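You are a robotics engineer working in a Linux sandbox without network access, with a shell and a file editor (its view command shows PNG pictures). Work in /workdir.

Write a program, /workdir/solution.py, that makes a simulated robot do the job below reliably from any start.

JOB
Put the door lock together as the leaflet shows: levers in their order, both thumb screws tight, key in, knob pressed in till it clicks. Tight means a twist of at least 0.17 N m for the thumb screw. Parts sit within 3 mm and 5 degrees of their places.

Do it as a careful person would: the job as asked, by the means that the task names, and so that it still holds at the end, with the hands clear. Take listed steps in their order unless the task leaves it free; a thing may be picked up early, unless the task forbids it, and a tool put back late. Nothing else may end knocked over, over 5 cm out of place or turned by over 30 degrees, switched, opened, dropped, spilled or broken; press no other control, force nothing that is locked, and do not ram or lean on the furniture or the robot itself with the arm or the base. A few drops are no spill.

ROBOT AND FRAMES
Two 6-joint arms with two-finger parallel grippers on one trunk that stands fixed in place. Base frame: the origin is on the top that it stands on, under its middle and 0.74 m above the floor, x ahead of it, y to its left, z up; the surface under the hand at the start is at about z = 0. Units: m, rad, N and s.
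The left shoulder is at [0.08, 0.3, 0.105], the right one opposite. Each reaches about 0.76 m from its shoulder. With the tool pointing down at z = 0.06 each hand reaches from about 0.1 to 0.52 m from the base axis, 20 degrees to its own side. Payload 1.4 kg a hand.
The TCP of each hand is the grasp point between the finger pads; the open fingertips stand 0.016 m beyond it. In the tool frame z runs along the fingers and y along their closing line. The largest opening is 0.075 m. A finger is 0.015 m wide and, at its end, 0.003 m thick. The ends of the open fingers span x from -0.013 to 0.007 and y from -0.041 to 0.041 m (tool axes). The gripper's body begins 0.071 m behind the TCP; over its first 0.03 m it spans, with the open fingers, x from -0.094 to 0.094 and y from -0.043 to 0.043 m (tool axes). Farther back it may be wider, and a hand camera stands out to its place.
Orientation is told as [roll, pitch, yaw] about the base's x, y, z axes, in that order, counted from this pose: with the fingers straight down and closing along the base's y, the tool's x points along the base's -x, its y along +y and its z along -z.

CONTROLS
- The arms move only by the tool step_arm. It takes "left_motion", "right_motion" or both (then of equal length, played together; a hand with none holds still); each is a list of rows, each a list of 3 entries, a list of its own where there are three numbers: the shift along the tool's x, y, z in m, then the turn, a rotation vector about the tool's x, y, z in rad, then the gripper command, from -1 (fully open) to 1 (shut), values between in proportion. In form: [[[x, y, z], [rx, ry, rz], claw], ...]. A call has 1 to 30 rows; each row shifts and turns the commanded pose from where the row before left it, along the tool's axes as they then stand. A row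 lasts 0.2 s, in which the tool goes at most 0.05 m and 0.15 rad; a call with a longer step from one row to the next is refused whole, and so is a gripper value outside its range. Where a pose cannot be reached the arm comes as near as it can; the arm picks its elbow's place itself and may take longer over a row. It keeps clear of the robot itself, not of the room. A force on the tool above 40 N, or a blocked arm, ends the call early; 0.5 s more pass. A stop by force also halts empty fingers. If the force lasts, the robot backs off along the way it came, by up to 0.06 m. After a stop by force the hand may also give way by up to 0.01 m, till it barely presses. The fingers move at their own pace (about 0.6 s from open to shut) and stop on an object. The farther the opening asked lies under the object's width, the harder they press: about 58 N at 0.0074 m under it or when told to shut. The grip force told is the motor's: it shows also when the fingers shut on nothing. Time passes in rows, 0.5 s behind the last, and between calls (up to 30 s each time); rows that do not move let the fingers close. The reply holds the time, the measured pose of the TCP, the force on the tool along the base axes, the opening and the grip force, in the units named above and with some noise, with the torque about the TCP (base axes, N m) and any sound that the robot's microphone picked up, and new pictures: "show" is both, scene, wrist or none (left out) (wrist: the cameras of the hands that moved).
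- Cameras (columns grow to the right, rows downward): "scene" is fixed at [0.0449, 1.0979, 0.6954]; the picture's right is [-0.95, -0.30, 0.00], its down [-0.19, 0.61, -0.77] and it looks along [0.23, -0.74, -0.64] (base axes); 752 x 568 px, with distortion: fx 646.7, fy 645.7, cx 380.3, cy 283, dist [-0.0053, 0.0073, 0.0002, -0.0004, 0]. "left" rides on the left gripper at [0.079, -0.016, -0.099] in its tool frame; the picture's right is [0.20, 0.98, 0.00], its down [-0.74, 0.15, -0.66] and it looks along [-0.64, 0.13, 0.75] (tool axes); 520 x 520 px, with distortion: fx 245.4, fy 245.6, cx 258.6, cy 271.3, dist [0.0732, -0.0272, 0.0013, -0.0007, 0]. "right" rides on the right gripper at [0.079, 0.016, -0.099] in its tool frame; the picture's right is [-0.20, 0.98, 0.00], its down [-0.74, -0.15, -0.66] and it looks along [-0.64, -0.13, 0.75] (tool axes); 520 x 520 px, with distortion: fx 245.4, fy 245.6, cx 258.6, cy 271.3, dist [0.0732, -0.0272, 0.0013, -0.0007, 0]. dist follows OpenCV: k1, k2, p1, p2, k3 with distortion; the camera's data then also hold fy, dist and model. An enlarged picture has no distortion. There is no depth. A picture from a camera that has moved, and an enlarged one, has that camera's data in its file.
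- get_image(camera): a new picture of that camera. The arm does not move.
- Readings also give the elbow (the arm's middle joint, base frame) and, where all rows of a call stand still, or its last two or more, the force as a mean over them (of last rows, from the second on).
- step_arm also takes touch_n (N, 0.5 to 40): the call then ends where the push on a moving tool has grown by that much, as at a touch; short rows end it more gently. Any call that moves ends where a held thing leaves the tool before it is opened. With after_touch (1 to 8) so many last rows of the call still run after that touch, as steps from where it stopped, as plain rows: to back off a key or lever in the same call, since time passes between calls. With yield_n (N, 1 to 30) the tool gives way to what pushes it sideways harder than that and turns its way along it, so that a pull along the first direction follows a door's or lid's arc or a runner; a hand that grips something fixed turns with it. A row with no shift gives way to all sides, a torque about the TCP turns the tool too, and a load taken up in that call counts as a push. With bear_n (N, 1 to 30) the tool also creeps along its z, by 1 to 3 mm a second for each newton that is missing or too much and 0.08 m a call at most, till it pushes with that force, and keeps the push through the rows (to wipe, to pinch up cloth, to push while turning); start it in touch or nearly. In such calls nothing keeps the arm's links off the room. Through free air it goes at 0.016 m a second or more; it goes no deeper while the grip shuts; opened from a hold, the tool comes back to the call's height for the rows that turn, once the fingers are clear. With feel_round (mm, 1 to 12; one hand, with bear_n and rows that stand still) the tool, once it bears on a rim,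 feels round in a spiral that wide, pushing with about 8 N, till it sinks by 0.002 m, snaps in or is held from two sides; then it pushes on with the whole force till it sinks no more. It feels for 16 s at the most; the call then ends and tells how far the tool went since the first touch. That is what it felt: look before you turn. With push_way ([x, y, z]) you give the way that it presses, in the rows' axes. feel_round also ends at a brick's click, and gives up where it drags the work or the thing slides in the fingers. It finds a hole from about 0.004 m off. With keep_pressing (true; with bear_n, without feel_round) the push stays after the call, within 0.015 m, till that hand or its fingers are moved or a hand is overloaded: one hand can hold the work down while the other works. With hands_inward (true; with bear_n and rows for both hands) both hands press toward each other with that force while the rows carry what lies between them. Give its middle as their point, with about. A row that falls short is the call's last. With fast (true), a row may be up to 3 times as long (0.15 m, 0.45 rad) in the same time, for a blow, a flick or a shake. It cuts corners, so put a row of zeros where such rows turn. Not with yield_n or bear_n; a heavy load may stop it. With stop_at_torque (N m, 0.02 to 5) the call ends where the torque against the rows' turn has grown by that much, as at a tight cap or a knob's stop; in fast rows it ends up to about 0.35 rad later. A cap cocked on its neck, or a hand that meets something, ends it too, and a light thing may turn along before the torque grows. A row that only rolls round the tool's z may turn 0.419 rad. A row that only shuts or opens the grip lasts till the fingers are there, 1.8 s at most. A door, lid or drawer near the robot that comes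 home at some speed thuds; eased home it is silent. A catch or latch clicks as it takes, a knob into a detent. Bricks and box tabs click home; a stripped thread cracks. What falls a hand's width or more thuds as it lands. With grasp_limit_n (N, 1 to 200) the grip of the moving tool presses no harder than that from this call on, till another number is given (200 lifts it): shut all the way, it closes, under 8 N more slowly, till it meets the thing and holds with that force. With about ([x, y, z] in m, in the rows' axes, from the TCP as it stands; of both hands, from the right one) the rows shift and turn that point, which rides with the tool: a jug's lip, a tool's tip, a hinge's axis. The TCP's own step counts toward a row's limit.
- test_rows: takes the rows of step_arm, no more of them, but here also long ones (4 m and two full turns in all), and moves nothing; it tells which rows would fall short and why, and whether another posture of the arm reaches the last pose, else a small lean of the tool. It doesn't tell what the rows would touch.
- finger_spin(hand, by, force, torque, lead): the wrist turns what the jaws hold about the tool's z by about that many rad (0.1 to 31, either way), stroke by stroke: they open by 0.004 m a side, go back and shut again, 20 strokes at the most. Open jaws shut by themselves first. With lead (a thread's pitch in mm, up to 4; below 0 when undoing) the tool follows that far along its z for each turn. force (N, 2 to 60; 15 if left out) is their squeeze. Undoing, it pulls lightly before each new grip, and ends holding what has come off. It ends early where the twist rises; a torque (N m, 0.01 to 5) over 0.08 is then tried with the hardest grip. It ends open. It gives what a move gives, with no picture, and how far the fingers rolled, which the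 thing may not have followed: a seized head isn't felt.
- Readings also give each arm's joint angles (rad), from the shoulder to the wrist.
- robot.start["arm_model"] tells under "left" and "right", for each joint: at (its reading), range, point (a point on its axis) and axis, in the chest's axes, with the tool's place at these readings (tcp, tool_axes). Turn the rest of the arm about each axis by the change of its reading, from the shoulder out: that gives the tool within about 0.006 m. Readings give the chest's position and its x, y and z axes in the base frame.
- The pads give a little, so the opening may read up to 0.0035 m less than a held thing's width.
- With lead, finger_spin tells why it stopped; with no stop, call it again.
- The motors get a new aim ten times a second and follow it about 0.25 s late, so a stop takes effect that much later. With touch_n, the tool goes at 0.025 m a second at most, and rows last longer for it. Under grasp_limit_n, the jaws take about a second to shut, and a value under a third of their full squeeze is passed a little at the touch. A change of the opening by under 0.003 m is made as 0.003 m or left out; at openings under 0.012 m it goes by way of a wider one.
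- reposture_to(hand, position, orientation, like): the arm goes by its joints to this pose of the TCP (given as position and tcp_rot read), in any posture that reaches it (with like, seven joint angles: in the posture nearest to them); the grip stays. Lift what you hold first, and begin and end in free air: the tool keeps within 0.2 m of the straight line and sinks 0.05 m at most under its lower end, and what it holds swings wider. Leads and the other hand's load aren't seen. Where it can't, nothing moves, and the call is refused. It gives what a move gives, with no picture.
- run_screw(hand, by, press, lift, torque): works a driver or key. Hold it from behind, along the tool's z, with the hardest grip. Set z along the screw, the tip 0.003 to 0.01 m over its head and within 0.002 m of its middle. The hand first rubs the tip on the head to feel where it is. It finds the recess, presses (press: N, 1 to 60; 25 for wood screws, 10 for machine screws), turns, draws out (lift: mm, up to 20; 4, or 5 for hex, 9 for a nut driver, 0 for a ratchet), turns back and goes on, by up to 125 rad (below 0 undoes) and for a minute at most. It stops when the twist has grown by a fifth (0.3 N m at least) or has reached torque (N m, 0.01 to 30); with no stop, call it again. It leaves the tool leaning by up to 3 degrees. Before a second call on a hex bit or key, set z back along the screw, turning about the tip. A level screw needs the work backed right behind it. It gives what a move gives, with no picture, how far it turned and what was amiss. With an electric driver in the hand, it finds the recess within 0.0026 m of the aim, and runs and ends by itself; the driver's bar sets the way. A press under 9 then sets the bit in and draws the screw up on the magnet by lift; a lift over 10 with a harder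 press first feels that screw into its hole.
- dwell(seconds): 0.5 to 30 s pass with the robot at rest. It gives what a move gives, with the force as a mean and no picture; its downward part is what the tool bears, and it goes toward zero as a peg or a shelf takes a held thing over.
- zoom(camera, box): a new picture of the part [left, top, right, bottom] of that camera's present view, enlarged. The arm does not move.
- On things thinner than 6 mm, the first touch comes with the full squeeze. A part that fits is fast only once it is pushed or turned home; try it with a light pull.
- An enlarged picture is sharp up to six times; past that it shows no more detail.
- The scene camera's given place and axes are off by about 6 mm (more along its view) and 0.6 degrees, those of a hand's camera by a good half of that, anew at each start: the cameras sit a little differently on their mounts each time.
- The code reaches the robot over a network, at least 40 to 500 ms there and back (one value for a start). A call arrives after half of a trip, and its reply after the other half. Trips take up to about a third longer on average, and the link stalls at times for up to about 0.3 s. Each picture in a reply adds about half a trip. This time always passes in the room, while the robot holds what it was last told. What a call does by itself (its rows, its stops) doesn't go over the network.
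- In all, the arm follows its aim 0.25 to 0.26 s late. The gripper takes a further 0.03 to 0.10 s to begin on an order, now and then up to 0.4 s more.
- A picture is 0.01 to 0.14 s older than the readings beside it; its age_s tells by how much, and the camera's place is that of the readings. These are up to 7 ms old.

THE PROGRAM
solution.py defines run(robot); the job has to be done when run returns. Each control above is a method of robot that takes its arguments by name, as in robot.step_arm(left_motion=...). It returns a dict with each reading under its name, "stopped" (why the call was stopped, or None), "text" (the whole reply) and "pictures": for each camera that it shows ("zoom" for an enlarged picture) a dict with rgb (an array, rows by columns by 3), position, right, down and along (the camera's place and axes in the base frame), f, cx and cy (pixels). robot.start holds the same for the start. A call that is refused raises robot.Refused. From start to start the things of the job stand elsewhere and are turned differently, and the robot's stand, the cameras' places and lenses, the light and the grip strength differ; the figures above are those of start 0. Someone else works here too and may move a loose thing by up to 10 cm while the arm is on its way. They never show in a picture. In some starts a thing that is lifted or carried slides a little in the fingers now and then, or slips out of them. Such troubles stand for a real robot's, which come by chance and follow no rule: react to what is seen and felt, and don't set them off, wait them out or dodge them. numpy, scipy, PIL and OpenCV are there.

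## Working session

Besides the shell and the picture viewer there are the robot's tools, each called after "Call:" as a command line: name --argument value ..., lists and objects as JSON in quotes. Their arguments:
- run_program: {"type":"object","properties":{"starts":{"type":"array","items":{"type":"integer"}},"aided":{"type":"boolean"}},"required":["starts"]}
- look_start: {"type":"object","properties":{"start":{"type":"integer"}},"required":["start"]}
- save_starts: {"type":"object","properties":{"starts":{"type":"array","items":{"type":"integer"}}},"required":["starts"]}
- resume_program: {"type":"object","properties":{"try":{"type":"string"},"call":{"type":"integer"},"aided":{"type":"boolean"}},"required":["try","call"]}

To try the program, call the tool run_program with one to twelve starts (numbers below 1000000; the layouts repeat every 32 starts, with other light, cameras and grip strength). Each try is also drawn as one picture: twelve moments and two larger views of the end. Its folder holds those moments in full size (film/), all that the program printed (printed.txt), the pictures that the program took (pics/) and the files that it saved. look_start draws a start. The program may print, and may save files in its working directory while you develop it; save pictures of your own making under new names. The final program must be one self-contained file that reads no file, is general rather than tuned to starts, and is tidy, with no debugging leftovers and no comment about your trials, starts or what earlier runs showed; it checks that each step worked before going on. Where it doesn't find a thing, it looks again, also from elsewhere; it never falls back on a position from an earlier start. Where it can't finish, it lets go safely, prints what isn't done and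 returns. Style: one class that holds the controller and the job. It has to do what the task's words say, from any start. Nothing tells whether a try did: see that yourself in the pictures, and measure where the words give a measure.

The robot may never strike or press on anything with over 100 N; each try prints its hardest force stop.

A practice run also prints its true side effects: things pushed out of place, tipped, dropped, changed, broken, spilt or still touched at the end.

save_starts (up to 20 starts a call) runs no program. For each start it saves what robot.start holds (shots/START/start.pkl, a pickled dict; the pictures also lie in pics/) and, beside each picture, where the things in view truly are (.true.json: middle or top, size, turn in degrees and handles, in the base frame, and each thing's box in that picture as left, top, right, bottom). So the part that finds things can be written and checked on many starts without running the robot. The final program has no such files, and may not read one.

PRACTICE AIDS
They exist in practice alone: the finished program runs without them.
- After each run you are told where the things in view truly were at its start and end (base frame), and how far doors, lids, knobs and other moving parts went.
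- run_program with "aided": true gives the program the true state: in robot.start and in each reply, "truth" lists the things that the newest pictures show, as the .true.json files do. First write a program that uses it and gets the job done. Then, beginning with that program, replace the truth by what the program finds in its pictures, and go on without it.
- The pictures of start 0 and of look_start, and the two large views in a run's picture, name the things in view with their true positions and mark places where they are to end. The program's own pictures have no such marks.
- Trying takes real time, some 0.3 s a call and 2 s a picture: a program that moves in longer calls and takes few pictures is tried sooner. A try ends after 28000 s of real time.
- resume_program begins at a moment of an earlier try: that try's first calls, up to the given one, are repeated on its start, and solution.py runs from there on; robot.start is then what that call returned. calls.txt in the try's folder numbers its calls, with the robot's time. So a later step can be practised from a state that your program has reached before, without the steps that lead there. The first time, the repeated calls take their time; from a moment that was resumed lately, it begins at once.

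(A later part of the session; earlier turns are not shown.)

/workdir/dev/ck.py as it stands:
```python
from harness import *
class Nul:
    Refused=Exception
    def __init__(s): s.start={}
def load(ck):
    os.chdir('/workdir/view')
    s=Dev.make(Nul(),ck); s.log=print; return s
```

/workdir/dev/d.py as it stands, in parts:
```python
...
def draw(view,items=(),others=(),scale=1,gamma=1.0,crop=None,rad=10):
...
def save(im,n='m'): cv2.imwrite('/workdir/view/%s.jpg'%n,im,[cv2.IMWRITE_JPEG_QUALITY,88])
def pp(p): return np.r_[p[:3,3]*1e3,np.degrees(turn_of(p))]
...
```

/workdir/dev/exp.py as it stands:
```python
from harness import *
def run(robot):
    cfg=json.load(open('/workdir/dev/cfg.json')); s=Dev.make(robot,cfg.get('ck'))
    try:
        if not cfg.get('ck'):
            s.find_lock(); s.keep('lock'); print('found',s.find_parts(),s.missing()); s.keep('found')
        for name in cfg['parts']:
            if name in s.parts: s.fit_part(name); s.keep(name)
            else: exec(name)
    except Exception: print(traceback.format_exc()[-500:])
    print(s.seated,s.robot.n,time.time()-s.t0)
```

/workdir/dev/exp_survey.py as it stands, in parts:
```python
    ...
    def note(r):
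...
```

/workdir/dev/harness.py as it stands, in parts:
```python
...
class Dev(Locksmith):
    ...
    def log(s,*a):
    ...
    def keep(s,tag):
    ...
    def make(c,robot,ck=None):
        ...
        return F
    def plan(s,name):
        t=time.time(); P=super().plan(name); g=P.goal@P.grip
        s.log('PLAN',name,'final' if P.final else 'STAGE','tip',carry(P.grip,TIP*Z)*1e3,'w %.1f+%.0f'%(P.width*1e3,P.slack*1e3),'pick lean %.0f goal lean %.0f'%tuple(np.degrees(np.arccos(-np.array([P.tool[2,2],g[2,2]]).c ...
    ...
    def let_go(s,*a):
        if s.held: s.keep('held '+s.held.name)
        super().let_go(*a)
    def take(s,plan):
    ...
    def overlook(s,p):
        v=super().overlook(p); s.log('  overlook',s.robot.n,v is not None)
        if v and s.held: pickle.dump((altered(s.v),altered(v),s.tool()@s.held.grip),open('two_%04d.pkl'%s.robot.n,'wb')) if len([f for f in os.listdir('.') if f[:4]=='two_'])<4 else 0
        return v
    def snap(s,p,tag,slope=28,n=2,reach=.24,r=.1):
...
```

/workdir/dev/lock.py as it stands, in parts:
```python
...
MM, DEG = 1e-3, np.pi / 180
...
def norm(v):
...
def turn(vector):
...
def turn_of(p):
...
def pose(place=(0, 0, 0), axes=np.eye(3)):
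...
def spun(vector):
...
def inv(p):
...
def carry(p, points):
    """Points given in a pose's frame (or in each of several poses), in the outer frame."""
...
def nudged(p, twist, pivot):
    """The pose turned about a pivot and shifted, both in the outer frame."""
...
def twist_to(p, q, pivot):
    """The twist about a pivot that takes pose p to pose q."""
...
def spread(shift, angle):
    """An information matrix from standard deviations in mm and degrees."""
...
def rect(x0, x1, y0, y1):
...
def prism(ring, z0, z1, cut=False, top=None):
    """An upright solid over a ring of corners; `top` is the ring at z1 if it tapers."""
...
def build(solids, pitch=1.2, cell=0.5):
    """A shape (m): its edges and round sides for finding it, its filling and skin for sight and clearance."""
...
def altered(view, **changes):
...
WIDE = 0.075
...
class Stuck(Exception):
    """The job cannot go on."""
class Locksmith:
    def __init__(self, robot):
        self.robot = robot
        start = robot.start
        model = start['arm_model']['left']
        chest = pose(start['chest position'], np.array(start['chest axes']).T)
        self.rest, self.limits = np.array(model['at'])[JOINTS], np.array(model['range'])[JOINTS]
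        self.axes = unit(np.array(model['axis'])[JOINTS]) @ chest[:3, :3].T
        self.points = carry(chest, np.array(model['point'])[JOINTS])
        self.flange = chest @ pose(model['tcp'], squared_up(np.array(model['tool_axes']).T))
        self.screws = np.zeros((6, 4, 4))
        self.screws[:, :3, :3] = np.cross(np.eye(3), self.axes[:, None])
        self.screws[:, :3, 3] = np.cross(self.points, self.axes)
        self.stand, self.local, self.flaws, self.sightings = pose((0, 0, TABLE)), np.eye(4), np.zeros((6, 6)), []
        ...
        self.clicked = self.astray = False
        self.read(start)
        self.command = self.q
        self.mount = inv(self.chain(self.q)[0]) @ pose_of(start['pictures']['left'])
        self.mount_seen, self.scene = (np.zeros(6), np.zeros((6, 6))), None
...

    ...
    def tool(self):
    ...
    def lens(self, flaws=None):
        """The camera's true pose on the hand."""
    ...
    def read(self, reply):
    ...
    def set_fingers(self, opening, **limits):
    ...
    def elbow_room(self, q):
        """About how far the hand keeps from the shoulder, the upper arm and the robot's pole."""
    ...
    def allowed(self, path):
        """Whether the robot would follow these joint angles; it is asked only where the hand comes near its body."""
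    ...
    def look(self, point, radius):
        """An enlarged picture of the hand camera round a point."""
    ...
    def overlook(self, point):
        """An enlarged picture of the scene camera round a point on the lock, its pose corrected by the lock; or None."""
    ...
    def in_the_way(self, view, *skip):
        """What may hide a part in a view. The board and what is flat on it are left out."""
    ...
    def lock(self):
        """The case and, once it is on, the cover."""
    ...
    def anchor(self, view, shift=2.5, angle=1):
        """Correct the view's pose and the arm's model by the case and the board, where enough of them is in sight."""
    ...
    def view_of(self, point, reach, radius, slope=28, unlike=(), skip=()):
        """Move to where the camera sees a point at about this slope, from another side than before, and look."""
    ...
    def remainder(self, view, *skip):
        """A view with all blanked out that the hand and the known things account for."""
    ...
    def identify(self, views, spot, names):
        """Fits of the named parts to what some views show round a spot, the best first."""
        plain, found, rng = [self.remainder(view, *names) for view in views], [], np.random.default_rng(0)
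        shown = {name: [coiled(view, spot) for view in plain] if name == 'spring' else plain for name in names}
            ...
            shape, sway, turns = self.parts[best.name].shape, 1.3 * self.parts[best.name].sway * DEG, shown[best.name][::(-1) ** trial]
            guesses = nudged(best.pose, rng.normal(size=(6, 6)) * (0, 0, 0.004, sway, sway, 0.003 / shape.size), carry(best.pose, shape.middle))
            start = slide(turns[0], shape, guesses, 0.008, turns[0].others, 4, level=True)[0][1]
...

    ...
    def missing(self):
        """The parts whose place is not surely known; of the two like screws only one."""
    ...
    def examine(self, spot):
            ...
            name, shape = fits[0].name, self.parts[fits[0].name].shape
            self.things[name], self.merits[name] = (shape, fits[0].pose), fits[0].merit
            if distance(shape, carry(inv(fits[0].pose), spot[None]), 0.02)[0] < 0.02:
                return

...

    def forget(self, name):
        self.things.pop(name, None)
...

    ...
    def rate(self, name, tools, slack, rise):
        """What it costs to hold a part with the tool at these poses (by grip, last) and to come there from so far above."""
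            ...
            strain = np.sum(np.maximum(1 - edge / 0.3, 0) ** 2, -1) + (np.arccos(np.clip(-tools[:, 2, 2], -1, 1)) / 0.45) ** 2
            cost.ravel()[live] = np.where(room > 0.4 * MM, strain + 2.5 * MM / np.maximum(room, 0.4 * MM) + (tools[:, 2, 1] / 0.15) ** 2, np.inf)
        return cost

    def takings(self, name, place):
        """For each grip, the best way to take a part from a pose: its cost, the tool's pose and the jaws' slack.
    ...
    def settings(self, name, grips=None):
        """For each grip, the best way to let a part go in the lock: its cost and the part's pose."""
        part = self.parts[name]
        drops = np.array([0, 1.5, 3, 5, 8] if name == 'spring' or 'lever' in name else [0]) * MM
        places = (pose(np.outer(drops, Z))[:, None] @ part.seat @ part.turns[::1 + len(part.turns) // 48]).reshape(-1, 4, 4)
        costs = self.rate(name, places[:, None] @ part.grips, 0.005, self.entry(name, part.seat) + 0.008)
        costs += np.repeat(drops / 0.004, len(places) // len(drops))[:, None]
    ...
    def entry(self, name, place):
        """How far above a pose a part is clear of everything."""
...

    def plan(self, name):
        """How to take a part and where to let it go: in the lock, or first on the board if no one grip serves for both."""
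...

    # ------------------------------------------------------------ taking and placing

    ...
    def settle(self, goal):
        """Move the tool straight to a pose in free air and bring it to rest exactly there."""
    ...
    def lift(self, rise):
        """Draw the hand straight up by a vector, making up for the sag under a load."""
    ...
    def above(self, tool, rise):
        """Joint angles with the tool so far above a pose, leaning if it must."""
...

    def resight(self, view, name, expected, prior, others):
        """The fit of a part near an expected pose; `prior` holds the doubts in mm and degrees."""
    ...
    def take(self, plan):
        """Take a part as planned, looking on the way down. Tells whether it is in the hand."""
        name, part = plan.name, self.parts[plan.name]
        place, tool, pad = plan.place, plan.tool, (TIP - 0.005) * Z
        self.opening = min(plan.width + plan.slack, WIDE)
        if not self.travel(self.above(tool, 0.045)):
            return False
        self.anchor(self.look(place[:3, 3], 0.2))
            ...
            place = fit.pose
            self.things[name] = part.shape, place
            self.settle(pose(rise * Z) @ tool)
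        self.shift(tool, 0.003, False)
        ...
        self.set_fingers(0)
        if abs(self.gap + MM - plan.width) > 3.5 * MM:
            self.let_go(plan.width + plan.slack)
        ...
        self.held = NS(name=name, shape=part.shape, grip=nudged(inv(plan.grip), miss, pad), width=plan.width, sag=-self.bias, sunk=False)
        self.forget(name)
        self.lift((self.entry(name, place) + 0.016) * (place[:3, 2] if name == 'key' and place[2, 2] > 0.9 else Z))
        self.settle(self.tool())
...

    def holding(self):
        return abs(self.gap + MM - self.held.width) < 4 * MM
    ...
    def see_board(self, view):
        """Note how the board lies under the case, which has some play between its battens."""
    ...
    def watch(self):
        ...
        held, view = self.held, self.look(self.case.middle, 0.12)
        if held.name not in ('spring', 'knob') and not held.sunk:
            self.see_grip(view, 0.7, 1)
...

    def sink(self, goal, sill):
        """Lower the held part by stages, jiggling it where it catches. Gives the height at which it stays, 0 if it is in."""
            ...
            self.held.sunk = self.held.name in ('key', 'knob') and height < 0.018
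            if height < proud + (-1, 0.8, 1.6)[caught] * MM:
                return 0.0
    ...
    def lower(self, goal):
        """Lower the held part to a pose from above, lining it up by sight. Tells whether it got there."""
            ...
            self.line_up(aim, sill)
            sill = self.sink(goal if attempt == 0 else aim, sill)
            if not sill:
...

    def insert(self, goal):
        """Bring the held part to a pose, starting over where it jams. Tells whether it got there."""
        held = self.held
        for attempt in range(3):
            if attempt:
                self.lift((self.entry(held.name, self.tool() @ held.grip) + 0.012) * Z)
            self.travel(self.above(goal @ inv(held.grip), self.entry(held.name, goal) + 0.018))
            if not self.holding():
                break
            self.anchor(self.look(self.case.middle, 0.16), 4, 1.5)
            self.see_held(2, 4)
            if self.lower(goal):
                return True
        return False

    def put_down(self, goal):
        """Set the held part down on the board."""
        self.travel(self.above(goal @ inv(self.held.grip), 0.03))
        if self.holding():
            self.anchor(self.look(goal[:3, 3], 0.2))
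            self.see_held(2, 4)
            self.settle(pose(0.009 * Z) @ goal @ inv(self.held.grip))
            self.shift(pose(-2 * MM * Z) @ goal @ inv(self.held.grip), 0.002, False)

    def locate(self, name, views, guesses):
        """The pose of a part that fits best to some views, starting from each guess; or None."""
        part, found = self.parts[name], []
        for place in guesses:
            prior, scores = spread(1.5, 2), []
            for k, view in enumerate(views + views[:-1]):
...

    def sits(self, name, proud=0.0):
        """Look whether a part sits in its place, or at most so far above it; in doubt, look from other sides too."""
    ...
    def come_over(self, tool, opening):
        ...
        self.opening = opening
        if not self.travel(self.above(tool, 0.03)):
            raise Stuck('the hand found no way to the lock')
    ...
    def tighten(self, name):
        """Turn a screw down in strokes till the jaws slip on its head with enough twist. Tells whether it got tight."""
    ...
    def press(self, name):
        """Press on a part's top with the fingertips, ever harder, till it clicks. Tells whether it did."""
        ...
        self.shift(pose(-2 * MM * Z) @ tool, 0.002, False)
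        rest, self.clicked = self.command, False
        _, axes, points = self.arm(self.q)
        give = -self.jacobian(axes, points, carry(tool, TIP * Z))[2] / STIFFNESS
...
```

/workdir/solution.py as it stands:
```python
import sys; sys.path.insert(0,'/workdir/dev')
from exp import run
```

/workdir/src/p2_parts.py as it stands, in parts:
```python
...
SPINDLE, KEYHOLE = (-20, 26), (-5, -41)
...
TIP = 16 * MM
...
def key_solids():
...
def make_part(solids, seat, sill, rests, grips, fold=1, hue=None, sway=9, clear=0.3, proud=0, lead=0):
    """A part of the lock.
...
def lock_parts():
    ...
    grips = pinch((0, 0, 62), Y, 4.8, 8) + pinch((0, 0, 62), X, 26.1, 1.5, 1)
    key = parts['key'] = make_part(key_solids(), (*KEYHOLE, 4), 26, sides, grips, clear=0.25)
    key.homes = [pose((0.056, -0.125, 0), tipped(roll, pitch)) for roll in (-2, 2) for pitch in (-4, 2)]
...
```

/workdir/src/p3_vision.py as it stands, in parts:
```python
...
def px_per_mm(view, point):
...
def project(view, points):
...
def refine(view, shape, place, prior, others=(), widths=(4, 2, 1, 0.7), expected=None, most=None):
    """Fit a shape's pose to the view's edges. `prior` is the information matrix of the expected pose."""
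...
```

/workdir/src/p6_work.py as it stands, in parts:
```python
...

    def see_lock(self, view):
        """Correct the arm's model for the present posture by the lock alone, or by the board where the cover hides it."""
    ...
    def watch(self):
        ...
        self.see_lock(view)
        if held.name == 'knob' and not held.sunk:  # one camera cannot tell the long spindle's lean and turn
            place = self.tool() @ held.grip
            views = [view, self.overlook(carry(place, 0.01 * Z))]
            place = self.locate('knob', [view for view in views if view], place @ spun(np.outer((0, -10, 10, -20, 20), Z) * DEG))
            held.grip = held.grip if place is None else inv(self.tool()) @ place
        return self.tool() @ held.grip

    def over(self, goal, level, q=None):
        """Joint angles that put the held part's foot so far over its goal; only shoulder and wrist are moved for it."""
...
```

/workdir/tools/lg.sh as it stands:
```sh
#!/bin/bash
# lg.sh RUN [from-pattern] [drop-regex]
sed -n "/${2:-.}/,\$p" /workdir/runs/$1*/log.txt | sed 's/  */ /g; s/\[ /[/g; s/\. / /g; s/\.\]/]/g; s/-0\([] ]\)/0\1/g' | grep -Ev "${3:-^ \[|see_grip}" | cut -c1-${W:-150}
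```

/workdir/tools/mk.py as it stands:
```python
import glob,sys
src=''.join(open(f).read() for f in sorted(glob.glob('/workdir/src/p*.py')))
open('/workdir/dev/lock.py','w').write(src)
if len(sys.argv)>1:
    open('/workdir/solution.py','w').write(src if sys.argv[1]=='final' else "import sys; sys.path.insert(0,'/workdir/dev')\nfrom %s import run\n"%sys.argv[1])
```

```bash
cd /workdir; W=130 tools/lg.sh 031 'TAKE -> True gap 4' '^ \[|shake|anchor|overlook.*True' | head -60; f=$(ls runs/031*/ov/*locate*); python tools/mont.py view/m.jpg 2 760 $(echo "$f" | sed -n '1p;3p')
```

```text
TAKE -> True gap 45.2
 see_grip 580 knob score 0.52 n 348 [0.7 0.3 -1.1] [-1.3 0.8 -2.4]
 locate 585 2 [0.3 1.3 -0.5] [1 0.6 -4.4]
 WATCH 585 off [0.8 2.7 40 ] [6.2 0 -4.3] L [0.3 0.1 0.4] [([0.355, 0.269, 0.098], 172.0, 7)]
 dip 36 -> 41 lag 9
 locate 589 2 [-0.1 -0.2 0.4] [1.6 -0.5 -0.4]
 WATCH 589 off [0.4 2.6 29.3] [5.1 -1.7 -0.5] L [0 0.8 0.3] [([0.355, 0.271, 0.087], 176.0, 5)]
 locate 592 2 [0.1 0.1 0 ] [0.1 0 -3.2]
 WATCH 592 off [-0.4 2.9 29.2] [5.2 -1.7 -2.8] L [0.3 -0.3 -0.1] [([0.356, 0.272, 0.087], 177.0, 5)]
 locate 595 2 [0 0 0] [-0.3 -0.1 3.6]
 WATCH 595 off [-0.5 2.7 29.2] [4.9 -2.5 3.6] L [0.4 0.5 0 ] [([0.356, 0.272, 0.087], 180.0, 5)]
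 locate 598 2 [0 0 -0.2] [-0.8 0.2 -0.2]
 WATCH 598 off [-0.5 0.6 28.5] [3.9 -1.4 0.2] L [-0.7 -0.3 -0.1] [([0.354, 0.271, 0.086], 177.0, 4)]
 locate 600 2 [0 -0.1 0.1] [0 0.1 0.1]
 WATCH 600 off [-0.5 0.6 28.5] [3.9 -1.4 0.2] L [0.2 -0.1 -0.1] [([0.354, 0.272, 0.086], 177.0, 4)]
 dip 23 -> 27 lag 11
 locate 603 2 [0.1 0.1 -0.1] [0 -0.2 -1 ]
 WATCH 603 off [-0.2 -1 20.3] [2.3 -1.5 -0.8] L [0 0 -0.1] [([0.354, 0.271, 0.078], 177.0, 3)]
 dip 27 -> 28 lag 12
 locate 607 2 [0 -0.1 0 ] [0 -0.4 0.3]
 WATCH 607 off [-0.1 -1 13.6] [1.1 -2 0.4] L [0.5 -0.2 0.5] [([0.355, 0.272, 0.071], 177.0, 2)]
 dip 26 -> 30 lag 10
 WATCH 610 off [0.1 -1.3 5.8] [-0.3 -1.8 0.2] L [-0.3 0.2 0 ] [([0.355, 0.271, 0.064], 177.0, 2)]
 dip 27 -> 26 lag 32
 WATCH 615 off [1.6 -0.1 2.4] [-1.1 -1.9 0 ] L [1 0.1 0.5] [([0.357, 0.271, 0.061], 177.0, 2)]
INSERT -> True
== checkpoint held knob call 615 t 978 real 232 {'step': 193, 'zoom': 26}
 locate 618 1 [0.4 0.6 1.9] [-0.7 -0.1 0 ]
SITS knob True [([0.356, 0.27, 0.06], 177.0, 0)]
== checkpoint knob call 618 t 982 real 239 {'step': 200, 'zoom': 27}
PRESS knob True
 locate 634 1 [0.3 -2.6 3.8] [-2.3 -0.8 0 ]
 locate 636 2 [-1.6 -0.7 0.5] [-1 2.3 -1.4]
SITS knob True [([0.357, 0.271, 0.059], 177.0, 0)]
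```

View /workdir/view/m.jpg

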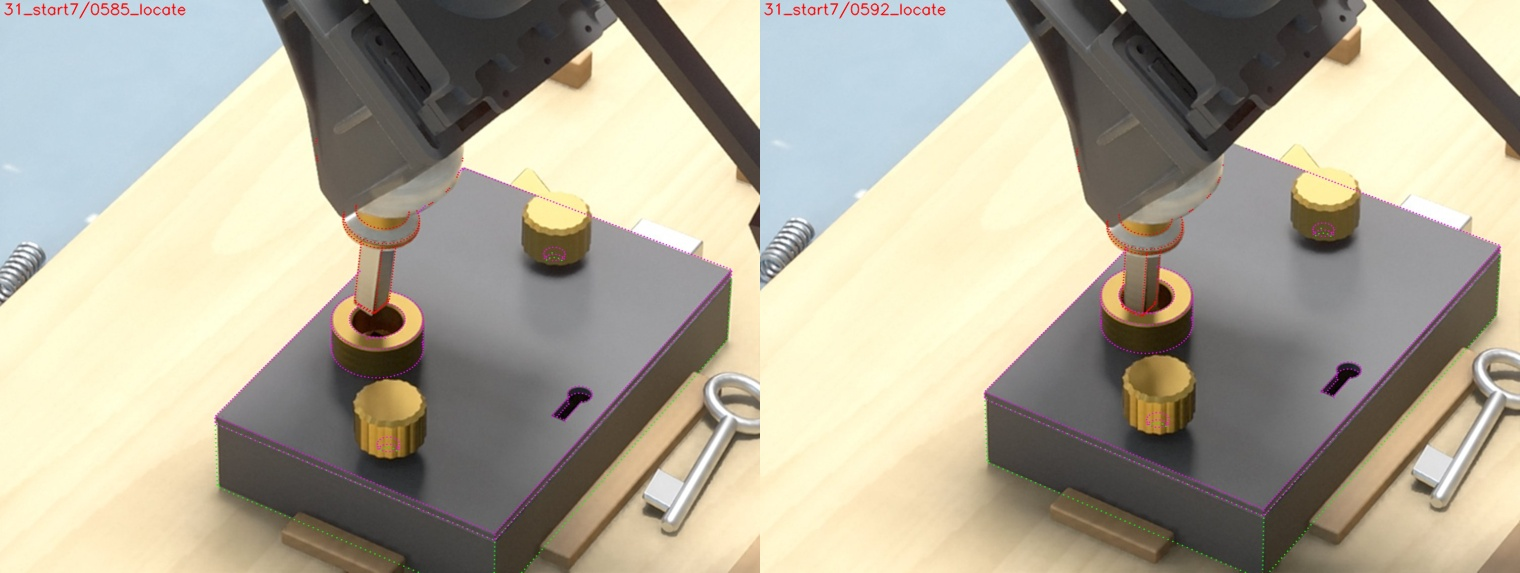

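```bash
cd /workdir; cat > tools/t_roll.py <<'E'
import sys; sys.path.insert(0,'/workdir/dev')
from ck import *
import glob
from d import save
s=load('/workdir/runs/031_start7/ck_held_knob.pkl'); P=s.parts['knob']; ims=[]
spin=build([prism(rect(-2.8, 2.8, -2.8, 2.8), 0, 2, top=rect(-4, 4, -4, 4)), prism(rect(-4, 4, -4, 4), 2, 36)],pitch=.6)
for f,true in zip(sorted(glob.glob('/workdir/runs/031*/two_*')),(-8,-4,-3,0)):
    a,b,p=pickle.load(open(f,'rb')); s.ov=lambda *a:0; s.log=lambda *a:0
    p=s.locate('knob',[a,b],[p]); g=min(P.seat@P.turns,key=lambda g:norm(turn_of(inv(g)@p))); y=np.degrees(turn_of(inv(g)@p)[2])
    print('true',true,'est %.1f'%y)
    for v in (a,b):
        oth=s.in_the_way(v,'knob')+[(P.shape,pose(.036*p[:3,2])@p)]*0; out=[]
        for r in range(-12,13,2):
            q=p@spun((true+r-y)*DEG*Z); f=refine(v,spin,q,spread(.4,.01),oth,(1,.7)); out.append(f.score)
        print(np.round(np.array(out)*100).astype(int))
        q=p@spun((true-y)*DEG*Z); c=project(v,carry(q,.018*Z))[0]; h=26*px_per_mm(v,q[:3,3]); k=180/h
        im=draw(v,[(spin,q)],oth,scale=k,gamma=.7,rad=9); ims.append(cv2.getRectSubPix(im,(200,360),tuple((c+.5)*k)))
save(np.hstack(ims))
E
python tools/t_roll.py
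```

```text
true -8 est -3.5
[35 36 37 38 39 42 46 49 53 56 56 52 48]
[36 37 38 42 46 50 51 49 48 43 39 34 31]
true -4 est -0.5
[23 24 26 27 29 32 34 36 37 40 41 39 38]
[32 32 32 37 38 40 40 39 37 34 30 28 27]
true -3 est -0.2
[27 29 31 32 34 35 36 36 37 40 39 37 36]
[27 27 30 32 35 37 35 35 33 29 26 22 20]
true 0 est 1.4
[28 30 31 33 34 35 36 37 38 39 39 38 37]
[27 27 29 32 35 37 37 36 34 29 26 23 21]
```

View /workdir/view/m.jpg

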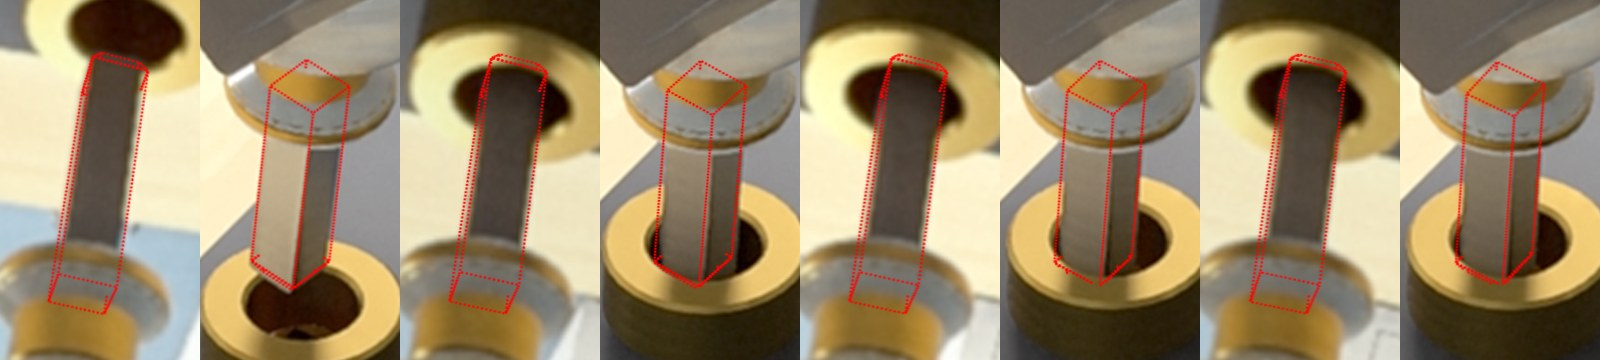

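```bash
cd /workdir; python - <<'E'
p='/workdir/src/p6_work.py'; s=open(p).read()
old=s[s.index("        if held.name == 'knob' and not held.sunk:"):s.index("    def over(self")]
new='''        if held.name == 'knob' and not held.sunk:
            self.see_spindle(view, self.overlook(carry(self.tool() @ held.grip, 0.01 * Z)))
        return self.tool() @ held.grip

'''
s=s.replace(old,new)
s=s.replace('''    def see_lock(self, view):''','''    def see_spindle(self, near, far):
        """Measure how the knob sits in the hand. The hand camera alone tells its lean poorly, and its turn worse."""
        guesses = self.tool() @ self.held.grip @ spun(np.outer((0, -10, 10, -20, 20), Z) * DEG)
        place = self.locate('knob', [far, near] if far else [near], guesses)
        if place is not None:
            if far:
                place = refine(far, self.held.shape, place, spread(0.3, (0.3, 0.3, 8)), self.in_the_way(far, 'knob'), (2, 1, 0.7)).pose
            self.held.grip = inv(self.tool()) @ place

    def see_lock(self, view):''')
open(p,'w').write(s)
E
python tools/mk.py; cat > tools/t_roll.py <<'E'
import sys; sys.path.insert(0,'/workdir/dev')
from ck import *
import glob
s=load('/workdir/runs/031_start7/ck_held_knob.pkl'); P=s.parts['knob']; s.ov=lambda *a:0; s.log=lambda *a:0
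for f,true in zip(sorted(glob.glob('/workdir/runs/031*/two_*')),(-8,-4,-3,0)):
    a,b,p=pickle.load(open(f,'rb')); out=[]
    for r in (0,7,-14):
        s.held.grip=inv(s.tool())@p@spun(r*DEG*Z); t=time.time(); s.see_spindle(a,b); q=s.tool()@s.held.grip
        g=min(P.seat@P.turns,key=lambda g:norm(turn_of(inv(g)@q))); d=twist_to(g,q,g[:3,3]); out.append(np.r_[d[:2]*1e3,np.degrees(d[5])])
    print(true,out,'%.1fs'%(time.time()-t))
E
python tools/t_roll.py
```

```text
-8 [array([-0.1,  2.7, -7.1]), array([-0.1,  2.7, -7.2]), array([-0. ,  2.7, -7.3])] 0.5s
-4 [array([ 0.3,  1.7, -3.6]), array([ 0.5,  1.8, -3.6]), array([ 0.5,  1.8, -3.6])] 0.3s
-3 [array([ 0.2,  2.5, -4.4]), array([ 0.1,  2.4, -4.3]), array([ 0.1,  2.4, -4.3])] 0.3s
0 [array([ 0.3,  2.5, -1.1]), array([ 0.4,  2.5, -1.1]), array([ 0.4,  2.5, -1.3])] 0.3s
```

```bash
cd /workdir; python - <<'E'
p='/workdir/src/p6_work.py'; s=open(p).read()
def rep(a,b):
    global s
    assert s.count(a)==1,(s.count(a),a); s=s.replace(a,b)
def between(a,b,new):
    global s
    i=s.index(a); j=s.index(b,i) if b else len(s); s=s[:i]+new+s[j:]
rep("""            cost.ravel()[live] = np.where(room""","""            strain += (np.maximum(0.02 - self.elbow_room(q), 0) / 0.01) ** 2
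            cost.ravel()[live] = np.where(room""")
rep("""        drops = np.array([0, 1.5, 3, 5, 8] if name == 'spring' or 'lever' in name else [0]) * MM
        places = (pose(np.outer(drops, Z))[:, None] @ part.seat""","""        drops = np.array([0, 1.5, 3, 5, 8] if name == 'spring' or 'lever' in name else [0]) * MM
        rise = pose(part.proud * Z * ('screw' in name))
        places = (pose(np.outer(drops, Z))[:, None] @ part.seat""")
rep("costs = self.rate(name, places[:, None] @ part.grips, 0.005,","costs = self.rate(name, rise @ places[:, None] @ part.grips, 0.005,")
between("    def plan(self, name):","    # ------------------------------------------------------------ taking and placing",'''    def plan(self, name, failures):
        """How to take a part and where to let it go: in the lock, or first on the board if no one grip serves for both.
        After failures other grips get their turn. Gives None if the hand cannot take the part."""
        part, place = self.parts[name], self.things[name][1]
        ways, (setting, goals) = self.takings(name, place), self.settings(name)
        taking, tools = ways.cost + self.chance.random(len(ways.cost)) * 3 * failures, ways.tool
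        final = (ways.cost + setting + part.costs).min() < 14
        if not final:
            stages = self.stages(name)
            between = self.rate(name, stages[:, None] @ part.grips, 0.01, 0.025) + part.costs / 2
            onward = setting
            for _ in range(2):
                costs = between + (between + onward).min(1, keepdims=True) + 6
                onward = np.minimum(setting, costs.min(0))
            final = (taking + setting).min() <= (taking + costs.min(0)).min()
            if not final:
                setting, goals = costs.min(0), stages[costs.argmin(0)]
        total = taking + setting + part.costs
        for best in np.argsort(total)[:min(np.isfinite(total).sum(), 25)]:
            if self.allowed(np.array([self.above(tools[best], rise) for rise in (0.045, 0.02, 0)])):
                miss = twist_to(place @ part.turns @ part.grips[best], tools[best], tools[best, :3, 3])
                return NS(name=name, place=place @ part.turns[norm(miss * (9, 9, 9, 1, 1, 1)).argmin()], tool=tools[best], index=best,
                          slack=ways.slack[best], goal=goals[best], final=final)
        return None

''')
rep("""        place, tool, pad = plan.place, plan.tool, (TIP - 0.005) * Z
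        self.opening = min(plan.width + plan.slack, WIDE)
""","""        place, tool, pad = plan.place, plan.tool, (TIP - 0.005) * Z
        grip, width = inv(part.grips[plan.index]), part.widths[plan.index]
        self.opening, self.clicked = min(width + plan.slack, WIDE), False
""")
rep("""            self.things[name] = part.shape, place
            self.settle(pose(rise""","""            self.note(name, place)
            self.settle(pose(rise""")
between("        if abs(self.gap + MM - plan.width) > 3.5 * MM:","        self.forget(name)\n        self.lift(",'''        if not self.gripping(width):
            self.let_go(width + plan.slack)
            return False
        ball = width > 0.045  # the jaws square up anything else
        grip = nudged(grip, twist_to(grip, lying, pad) * (1, 0, 1, ball, 1, ball), pad)
        self.held = NS(name=name, shape=part.shape, grip=grip, index=plan.index, width=width, sag=-self.bias, score=0.0, sunk=False)
''')
between("    def holding(self):","    def see_spindle",'''    def gripping(self, width):
        return abs(self.gap + MM - width) < min(4 * MM, width / 2)

    def holding(self):
        return self.held is not None and self.gripping(self.held.width)

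    def let_go(self, opening):
        """Open the jaws, a little at first so that nothing rolls off, and draw the hand up."""
        if self.holding():
            self.note(self.held.name, self.tool() @ self.held.grip)
            self.set_fingers(self.held.width + 0.005)
        self.set_fingers(max(opening, self.gap))
        self.bias, self.held = self.bias - (self.held.sag if self.held else 0), None
        self.lift(0.03 * Z)

    def see_grip(self, view, doubts):
        """Measure how the part sits in the hand, with ever wider doubts (mm, degrees) while it seems to have slid."""
        held, tool, best = self.held, view.pose @ inv(self.lens()), None
        others = [(shape, inv(tool) @ place) for shape, place in self.in_the_way(view, held.name)]
        least = self.parts[held.name].clear
        for shift, angle in doubts:
            prior = (shift, 0.3, 0.1 if held.name == 'spring' else shift), (1 + angle / 3, angle, 1 + angle / 3)
            fit = self.resight(altered(view, pose=self.lens()), held.name, held.grip, prior, others)
            best = fit if best is None or fit.score > 1.2 * best.score else best
            if best.score > max(1.3 * least, 0.8 * held.score):
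                break
        if best.score > least:
            held.grip, held.score = best.pose, best.score

    def see_held(self):
        shape = self.held.shape
        self.see_grip(self.look(carry(self.tool() @ self.held.grip, shape.middle), shape.size / 2 + 0.015), ((2, 4), (5, 10)))

''')
between("    def see_spindle","    def see_lock",'''    def see_twice(self, near):
        """Measure how a part held aslant sits in the hand. The hand camera alone tells its lean poorly, and its turn worse."""
        held, place = self.held, self.tool() @ self.held.grip
        far = self.overlook(carry(place, 0.01 * Z))
        rolls = (0, -10, 10, -20, 20) if held.name == 'knob' else (0,)
        place = self.locate(held.name, [far, near] if far else [near], place @ spun(np.outer(rolls, Z) * DEG))
        if place is not None:
            if far:
                place = refine(far, held.shape, place, spread(0.3, (0.3, 0.3, 8)), self.in_the_way(far, held.name), (2, 1, 0.7)).pose
            held.grip = inv(self.tool()) @ place

''')
between("        if held.name not in ('spring', 'knob')","    def over(self",'''        aslant = held.name == 'knob' or 'screw' in held.name and held.grip[2, 2] > -0.9
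        if not (aslant or held.sunk or held.name == 'spring'):
            self.see_grip(view, ((0.7, 1), (2.5, 4)))
        self.see_lock(view)
        if aslant and not held.sunk:
            self.see_twice(view)
        return self.tool() @ held.grip

''')
rep("    def sink(self, goal, sill):","    def sink(self, goal, sill, doubt):")
rep("(-1, 0.8, 1.6)[caught] * MM:","(-MM, 0.8 * MM, 1.6 * MM + doubt)[caught]:")
rep("sill = self.sink(goal if attempt == 0 else aim, sill)","sill = self.sink(goal if attempt == 0 else aim, sill, 0.3 * MM * attempt)")
between("    def insert(self, goal):","    def locate(self",'''    def insert(self, goal):
        """Bring the held part to a pose, starting over where it jams. Tells whether it got there."""
        held = self.held
        for _ in range(3):
            if self.travel(self.above(goal @ inv(held.grip), self.entry(held.name, goal) + 0.018)) and self.holding():
                self.anchor(self.look(self.case.middle, 0.16), 4, 1.5)
                self.see_held()
                if self.lower(goal):
                    return True
            if not self.holding():
                break
            held.sunk = False
            self.lift((self.entry(held.name, self.tool() @ held.grip) + 0.012) * Z)
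        return False

    def put_down(self, goal=None):
        """Set the held part down on the board and let it go, in the handiest pose if none is given."""
        held = self.held
        if goal is None:
            stages = self.stages(held.name)
            goal = stages[self.rate(held.name, stages[:, None] @ self.parts[held.name].grips, 0.01, 0.025)[:, held.index].argmin()]
        if any(self.holding() and self.travel(self.above(goal @ inv(held.grip), 0.03)) for _ in range(2)):
            self.anchor(self.look(goal[:3, 3], 0.2))
            self.see_held()
            self.settle(pose(0.009 * Z) @ goal @ inv(held.grip))
            self.shift(pose(-2 * MM * Z) @ goal @ inv(held.grip), 0.002, False)
        self.let_go(held.width + 0.018)

''')
between("    def sits(self","",'''    def sits(self, name, proud, leeway):
        """Look whether a part sits in its place, or at most so far above it; in doubt, look from other sides too."""
        part, left, views, place = self.parts[name], self.things[name][1], [], None
        middle = carry(part.seat, part.shape.middle)
        seat = part.seat @ part.turns[norm(twist_to(part.seat @ part.turns, left, middle)[:, 3:]).argmin()]
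        for attempt in range(3):
            view = self.view_of(middle, 0.2, 0.12, 35, views, [name]) if attempt else self.look(self.case.middle, 0.12)
            if view and (self.anchor(view) if attempt else self.see_lock(view)):
                views.append(view)
                place = self.locate(name, views, (seat, left, pose(0.004 * Z) @ seat))
                if place is not None:
                    self.note(name, place)
                    miss = twist_to(seat, place, middle)
                    miss[2] -= np.clip(miss[2], 0, proud)
                    tilt = norm(np.cross(seat[:3, 2], place[:3, 2])) if part.fold == np.inf else norm(miss[3:])
                    if norm(miss[:3]) < 2.2 * MM * leeway and tilt < 4 * DEG * leeway:
                        self.note(name, pose(np.clip((place - seat)[2, 3], 0, proud) * Z) @ seat)
                        self.see_board(view)
                        return True
        if place is None:
            self.forget(name)
        return False

    def fit_part(self, name):
        """Put a part in its place, finding it again and taking it anew where that is needed."""
        part, last, failures = self.parts[name], None, 0
        for _ in range(8):
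            if name not in self.things:
                self.find_parts(last)
            if name not in self.things:
                raise Stuck(f'the {name} was not found')
            last, plan = carry(self.things[name][1], part.shape.middle), self.plan(name, failures)
            taken = plan is not None and self.take(plan)
            if taken and not plan.final:
                self.put_down(plan.goal)
            elif taken and self.insert(plan.goal):
                self.let_go(self.held.width + 0.005)
                if self.sits(name, part.proud + 2 * MM * (part.proud > 2 * MM), min(1 + 0.15 * failures, 1.4)):
                    self.seated.append(name)
                    return
            elif self.holding():
                self.put_down()
            else:
                self.forget(name)
                if self.held:
                    self.let_go(WIDE / 2)
            failures += not taken or plan.final
            last = self.tool()[:3, 3] if taken else last
        raise Stuck(f'the {name} would not go into its place')''')
open(p,'w').write(s)

p='/workdir/src/p5_see.py'; s=open(p).read()
rep("""    def forget(self, name):""","""    def note(self, name, place, merit=1.0):
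        self.things[name], self.merits[name] = (self.parts[name].shape, place), merit

    def forget(self, name):""")
rep("""            self.things[name], self.merits[name] = (shape, fits[0].pose), fits[0].merit
""","""            self.note(name, fits[0].pose, fits[0].merit)
""")
rep("plain, found, rng = [self.remainder(view, *names) for view in views], [], np.random.default_rng(0)","plain, found = [self.remainder(view, *names) for view in views], []")
rep("rng.normal(size=(6, 6))","self.chance.normal(size=(6, 6))")
open(p,'w').write(s)

p='/workdir/src/p4_ctrl.py'; s=open(p).read()
rep("        self.robot = robot\n","        self.robot, self.chance = robot, np.random.default_rng(0)\n")
open(p,'w').write(s)

p='/workdir/src/p2_parts.py'; s=open(p).read()
rep("make_part(key_solids(), (*KEYHOLE, 4), 26, sides, grips, clear=0.25)","make_part(key_solids(), (KEYHOLE[0] - 0.5, KEYHOLE[1], 4), 26, sides, grips, clear=0.25)")
open(p,'w').write(s)

p='/workdir/src/p7_job.py'; s=open(p).read()
rep("        rest, self.clicked = self.command, False\n","        rest = self.command\n")
rep("        if not self.travel(self.above(tool, 0.03)):","        if not any(self.travel(self.above(tool, rise)) for rise in (0.03, 0.04)):")
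s=s.rstrip('\n')+'''

    # ------------------------------------------------------------ the job

    def fasten(self, name):
        """Tighten a screw that is set in; set it in anew if it does not take."""
        for _ in range(3):
            if self.tighten(name):
                self.note(name, self.parts[name].seat)
                return
            if not self.sits(name, 7 * MM, 1.4):
                self.seated.remove(name)
                self.fit_part(name)
        raise Stuck(f'the {name} would not get tight')

    def click_in(self, name):
        if not (self.clicked or self.press(name) or self.press(name)):
            raise Stuck(f'the {name} did not click')

    def withdraw(self):
        """Set down what the hand holds and take the hand away from the lock."""
        if self.holding():
            self.lift((self.entry(self.held.name, self.tool() @ self.held.grip) + 0.012) * Z)
            self.put_down()
        self.held = None
        self.travel(self.home)

    def work(self):
        steps = [(f'put in the {name}', self.fit_part, name) for name in self.parts]
        steps[-2:-2] = [(f'tighten the {name}', self.fasten, name) for name in ('first screw', 'second screw')]
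        steps.append(('press the knob in', self.click_in, 'knob'))
        try:
            self.find_lock()
            self.find_parts()
            while steps:
                _, step, name = steps[0]
                step(name)
                steps.pop(0)
            print('The lock is put together.')
        except (Stuck, self.robot.Refused) as trouble:
            print(f'Stopped: {trouble}. Not done: ' + ', '.join(step[0] for step in steps) + '.')
        self.withdraw()


def run(robot):
    Locksmith(robot).work()
'''
open(p,'w').write(s)
p='/workdir/src/p4_ctrl.py'; s=open(p).read()
rep("        self.command = self.q\n","        self.command = self.home = self.q\n")
open(p,'w').write(s)

p='/workdir/dev/harness.py'; s=open(p).read()
between("    def plan(s,name):","    def resight",'''    def plan(s,name,k=0):
        t=time.time(); P=super().plan(name,k)
        if P is None: s.log('PLAN',name,'NONE',pp(s.things[name][1])); s.keep('noplan '+name); return P
        G=s.parts[name].grips[P.index]; g=P.goal@G
        s.log('PLAN',name,k,'final' if P.final else 'STAGE','at',P.tool[:3,3]*1e3,'tip',carry(G,TIP*Z)*1e3,'w %.1f+%.0f'%(s.parts[name].widths[P.index]*1e3,P.slack*1e3),'lean %.0f/%.0f'%tuple(np.degrees(np.arccos(-np.array([P.tool[2,2],g[2,2]]).clip(-1,1)))),'goal',pp(P.goal).round(),'%.0fs'%(time.time()-t)); return P
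    def fit_part(s,name): super().fit_part(name); s.keep(name)
    def fasten(s,name): super().fasten(name); s.keep('tight '+name)
    def find_lock(s): super().find_lock(); s.keep('lock')
    def find_parts(s,near=None):
        s.log('FIND',s.missing() if s.things else 'all'); super().find_parts(near); s.log('FOUND; missing',s.missing()); s.keep('found' if near is None else 'refound')
    def travel(s,q):
        r=super().travel(q)
        if not r: s.log('TRAVEL failed')
        return r
''')
rep("if v and s.held: pickle.dump((altered(s.v),altered(v),s.tool()@s.held.grip),open('two_%04d.pkl'%s.robot.n,'wb')) if len([f for f in os.listdir('.') if f[:4]=='two_'])<4 else 0\n","pass\n")
rep("    tries=3\n","")
rep("if s.held: s.keep('held '+s.held.name)\n        super().let_go(*a)","s.log('LET GO',s.held and s.held.name,s.holding()); super().let_go(*a)")
open(p,'w').write(s)
open('/workdir/dev/exp.py','w').write('''from harness import *
def run(robot):
    cfg=json.load(open('/workdir/dev/cfg.json')); s=Dev.make(robot,cfg.get('ck'))
    try:
        if 'parts' not in cfg: s.work()
        else:
            if not cfg.get('ck'): s.find_lock(); s.find_parts()
            for name in cfg['parts']:
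                if name in s.parts: s.fit_part(name)
                else: exec(name)
    except Exception: print(traceback.format_exc()[-500:]); s.log(traceback.format_exc())
    print(len(s.seated),s.robot.n,round(time.time()-s.t0))
''')
E
echo '{}' > dev/cfg.json; python tools/mk.py exp; python -m pyflakes dev/lock.py 2>&1 | head; python -c "
import sys; sys.path.insert(0,'dev')
from ck import *
s=load('/workdir/runs/021_start7/ck_brass_lever.pkl'); s.allowed=lambda p:True
for n in ('copper lever','key','knob'): s.plan(n,0); s.plan(n,2)
"; grep -E "^ *(start|layout)? *(10|13|4|2) " view/summ.txt | cut -c1-400 | head; head -c 600 view/summ.txt; df -h /workdir | tail -1; du -sh runs
```

```text
python3.13: No module named pyflakes
PLAN copper lever 0 final at [ 168.8 -130.1   23.9] tip [-18.    0.   -1.5] w 22.0+14 lean 1/0 goal [-14. -22.  15.   0.   0.   0.] 1s
PLAN copper lever 2 final at [ 168.8 -130.1   26.2] tip [-18.    0.    0.8] w 22.0+14 lean 1/0 goal [-14. -22.  15.   0.   0.   0.] 1s
PLAN key 0 final at [  51.5 -124.7   70.7] tip [ 0.  0. 54.] w 4.8+14 lean 2/0 goal [ -6. -41.   4.   0.   0.   0.] 0s
PLAN key 2 final at [  51.2 -124.8   77.2] tip [ 0.   0.  60.5] w 26.1+14 lean 2/0 goal [ -6. -41.   4.   0.   0.   0.] 0s
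PLAN knob NONE [-320.7  -29.2    7.2  -98.4   26.3  133.4]
2 L [0.1859, 0.6295, 0.109] [0.003, 0.011, 0.019] R [0.3982, -0.2949, 0.1216] cam [-0.0946 -0.2856  1.0382] 741.7 (568, 752, 3) 245.4 (520, 520, 3) [0.0002, 0.0001, 0.105]
4 L [0.3976, 0.2942, 0.1144] [-0.011, 0.01, 0.003] R [0.3982, -0.2949, 0.1218] cam [-0.0382  1.3034  0.9327] 750.6 (568, 752, 3) 245.4 (520, 520, 3) [0.0001, -0.0, 0.105]
10 L [0.3973, 0.2943, 0.1143] [-0.011, 0.014, 0.003] R [0.3986, -0.2952, 0.1217] cam [-0.073   1.2868  0.9531] 750.6 (568, 752, 3) 245.4 (520, 520, 3) [-0.0002, 0.0001, 0.1051]
13 L [0.3971, 0.2948, 0.1102] [-0.012, 0.01, 0.005] R [0.3984, -0.2938, 0.1217] cam [-0.0097  1.3911  0.8658] 750.6 (568, 752, 3) 245.4 (520, 520, 3) [-0.0, -0.0, 0.1051]
    2 [0.465, 0.637, 0.022] [0.135, 0.042, 0.019] 95.0 0 [0.012, 0.031]
    4 [0.435, 0.495, 0.022] [0.135, 0.042, 0.019] -90.0 0 [0.012, 0.031]
    10 [0.455, 0.365, 0.022] [0.135, 0.042, 0.019] 82.0 0 [0.012, 0.031]
    13 [0.435, 0.495, 0.022] [0.135, 0.042, 0.019] -90.0 0 [0.012, 0.031]
    2 [0.537, 0.197, 0.026] [0.026, 0.028, 0.028] 121.0 0 [0.012, 0.04]
    4 [0.521, 0.138, 0.01] [0.026, 0.028, 0.028] 81.0 90 [-0.007, 0.028]
0 L [0.3972, 0.2942, 0.1141] [-0.01, 0.012, 0.002] R [0.3983, -0.2944, 0.1216] cam [0.0449 1.0979 0.6954] 646.7 (568, 752, 3) 245.4 (520, 520, 3) [0.0001, -0.0001, 0.1051]
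1 L [0.1863, 0.6296, 0.1107] [0.003, 0.009, 0.016] R [0.3987, -0.2953, 0.1224] cam [-0.1407 -0.5605  0.7634] 717.0 (568, 752, 3) 245.4 (520, 520, 3) [-0.0001, -0.0001, 0.105]
2 L [0.1859, 0.6295, 0.109] [0.003, 0.011, 0.019] R [0.3982, -0.2949, 0.1216] cam [-0.0946 -0.2856  1.0382] 741.7 (568, 752, 3) 245.4 (520, 520, 3) [0.0002, 0.0001, 0.105]
3 L [0.3977, 0.2941, 0.1139] [-0.01, 0.01, 0.004] R [0.3986, -0.2944, 0.1219] cam/dev/vda        252G  3.8G   78G   5% /
2.3G	runsTraceback (most recent call last):
  File "<string>", line 5, in <module>
    for n in ('copper lever','key','knob'): s.plan(n,0); s.plan(n,2)
                                            ~~~~~~^^^^^
  File "/workdir/dev/harness.py", line 58, in plan
    if P is None: s.log('PLAN',name,'NONE',pp(s.things[name][1])); s.keep('noplan '+name); return P
                                                                   ~~~~~~^^^^^^^^^^^^^^^^
  File "/workdir/dev/harness.py", line 32, in keep
    pickle.dump(d,open('ck_%s.pkl'%tag.replace(' ','_'),'wb')); s.log('== checkpoint',tag,'call',s.robot.n,'t %.0f'%s.robot.t,'real %.0f'%(time.time()-s.t0),{k[:4]:round(v) for k,v in s.robot.spent.items()})
    ~~~~~~~~~~~^^^^^^^^^^^^^^^^^^^^^^^^^^^^^^^^^^^^^^^^^^^^^^^
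_pickle.PicklingError: Can't pickle <function <lambda> at 0x7f0f93d94900>: attribute lookup <lambda> on __main__ failed
```

```bash
cd /workdir; grep -E "^[0-9]+ L" view/summ.txt | sed 's/.*cam//' | cut -c1-36 | awk '{print NR-1, $0}' | paste - - - - | tr -s ' '; python -c "
import sys; sys.path.insert(0,'dev')
from ck import *
s=load('/workdir/runs/021_start7/ck_brass_lever.pkl')
n='knob'; P=s.parts[n]; w=s.takings(n,s.things[n][1]); print('take',np.sort(w.cost)[:5], np.isfinite(w.cost).sum(), P.widths[w.cost.argmin()])
c,g=s.settings(n); print('set',np.sort(c)[:5]); st=s.stages(n); print(st[0,:3,3]); b=s.rate(n,st[:,None]@P.grips,.01,.025); print(np.isfinite(b).sum(), b.min(0)[np.isfinite(w.cost)])
print(pp(s.things[n][1]), pp(load('/workdir/runs/028_start7/ck_key.pkl').things[n][1]))
"
```

```text
0 [0.0449 1.0979 0.6954] 646.7 (568, 	1 [-0.1407 -0.5605 0.7634] 717.0 (56	2 [-0.0946 -0.2856 1.0382] 741.7 (56	3 [-0.5701 0.9983 1.0607] 750.6 (56
4 [-0.0382 1.3034 0.9327] 750.6 (56	5 [-0.0463 0.3959 1.1517] 580.9 (56	6 [-0.163 -0.2437 1.0256] 743.2 (56	7 [-0.2283 1.207 0.9874] 750.6 (56
8 [-0.5547 1.0547 0.9759] 750.6 (56	9 [-0.0266 0.9079 0.7996] 663.7 (56	10 [-0.073 1.2868 0.9531] 750.6 (56	11 [-0.0512 -0.4217 0.9707] 750.6 (56
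12 [-0.2272 0.7412 0.9529] 654.3 (56	13 [-0.0097 1.3911 0.8658] 750.6 (56	14 [0.0183 0.957 0.8238] 684.5 (568, 	15 [-0.0848 0.8795 0.8227] 661.6 (56
16 [-0.3902 0.9264 1.1962] 750.6 (56	17 [-0.0867 -0.4672 0.9002] 750.6 (56	18 [-0.2814 1.2006 0.9942] 750.6 (56	19 [-0.2341 1.1071 1.0955] 750.6 (56
20 [-0.2371 -0.5062 0.763 ] 750.6 (56	21 [-0.0759 1.0502 0.7205] 644.8 (56	22 [-0.0739 -0.4939 0.8292] 692.0 (56	23 [-0.5448 1.1195 0.9778] 750.6 (56
24 [0.0629 0.9909 0.8224] 729.7 (568, 	25 [0.0653 1.1084 0.7182] 648.0 (568, 	26 [-0.1583 1.0264 0.7541] 660.7 (56	27 [-0.2456 -0.4807 0.7285] 710.0 (56
28 [0.1336 0.9474 0.8458] 613.2 (568, 	29 [-0.2376 1.333 1.4314] 750.6 (56	30 [-0.2338 0.7159 0.9719] 678.1 (56	31 [0.044 0.9953 0.8702] 656.7 (568, 
take [ 3.9  3.9  5.3  5.3 10.3] 8 0.009000000000000001
set [0.5 0.5 0.5 0.5 0.5]
[-0.2  0.1  0. ]
1515 [inf inf inf inf inf inf inf inf]
[-320.7  -29.2    7.2  -98.4   26.3  133.4] [-320.7  -29.2    7.2  -98.4   26.3  133.4]
```

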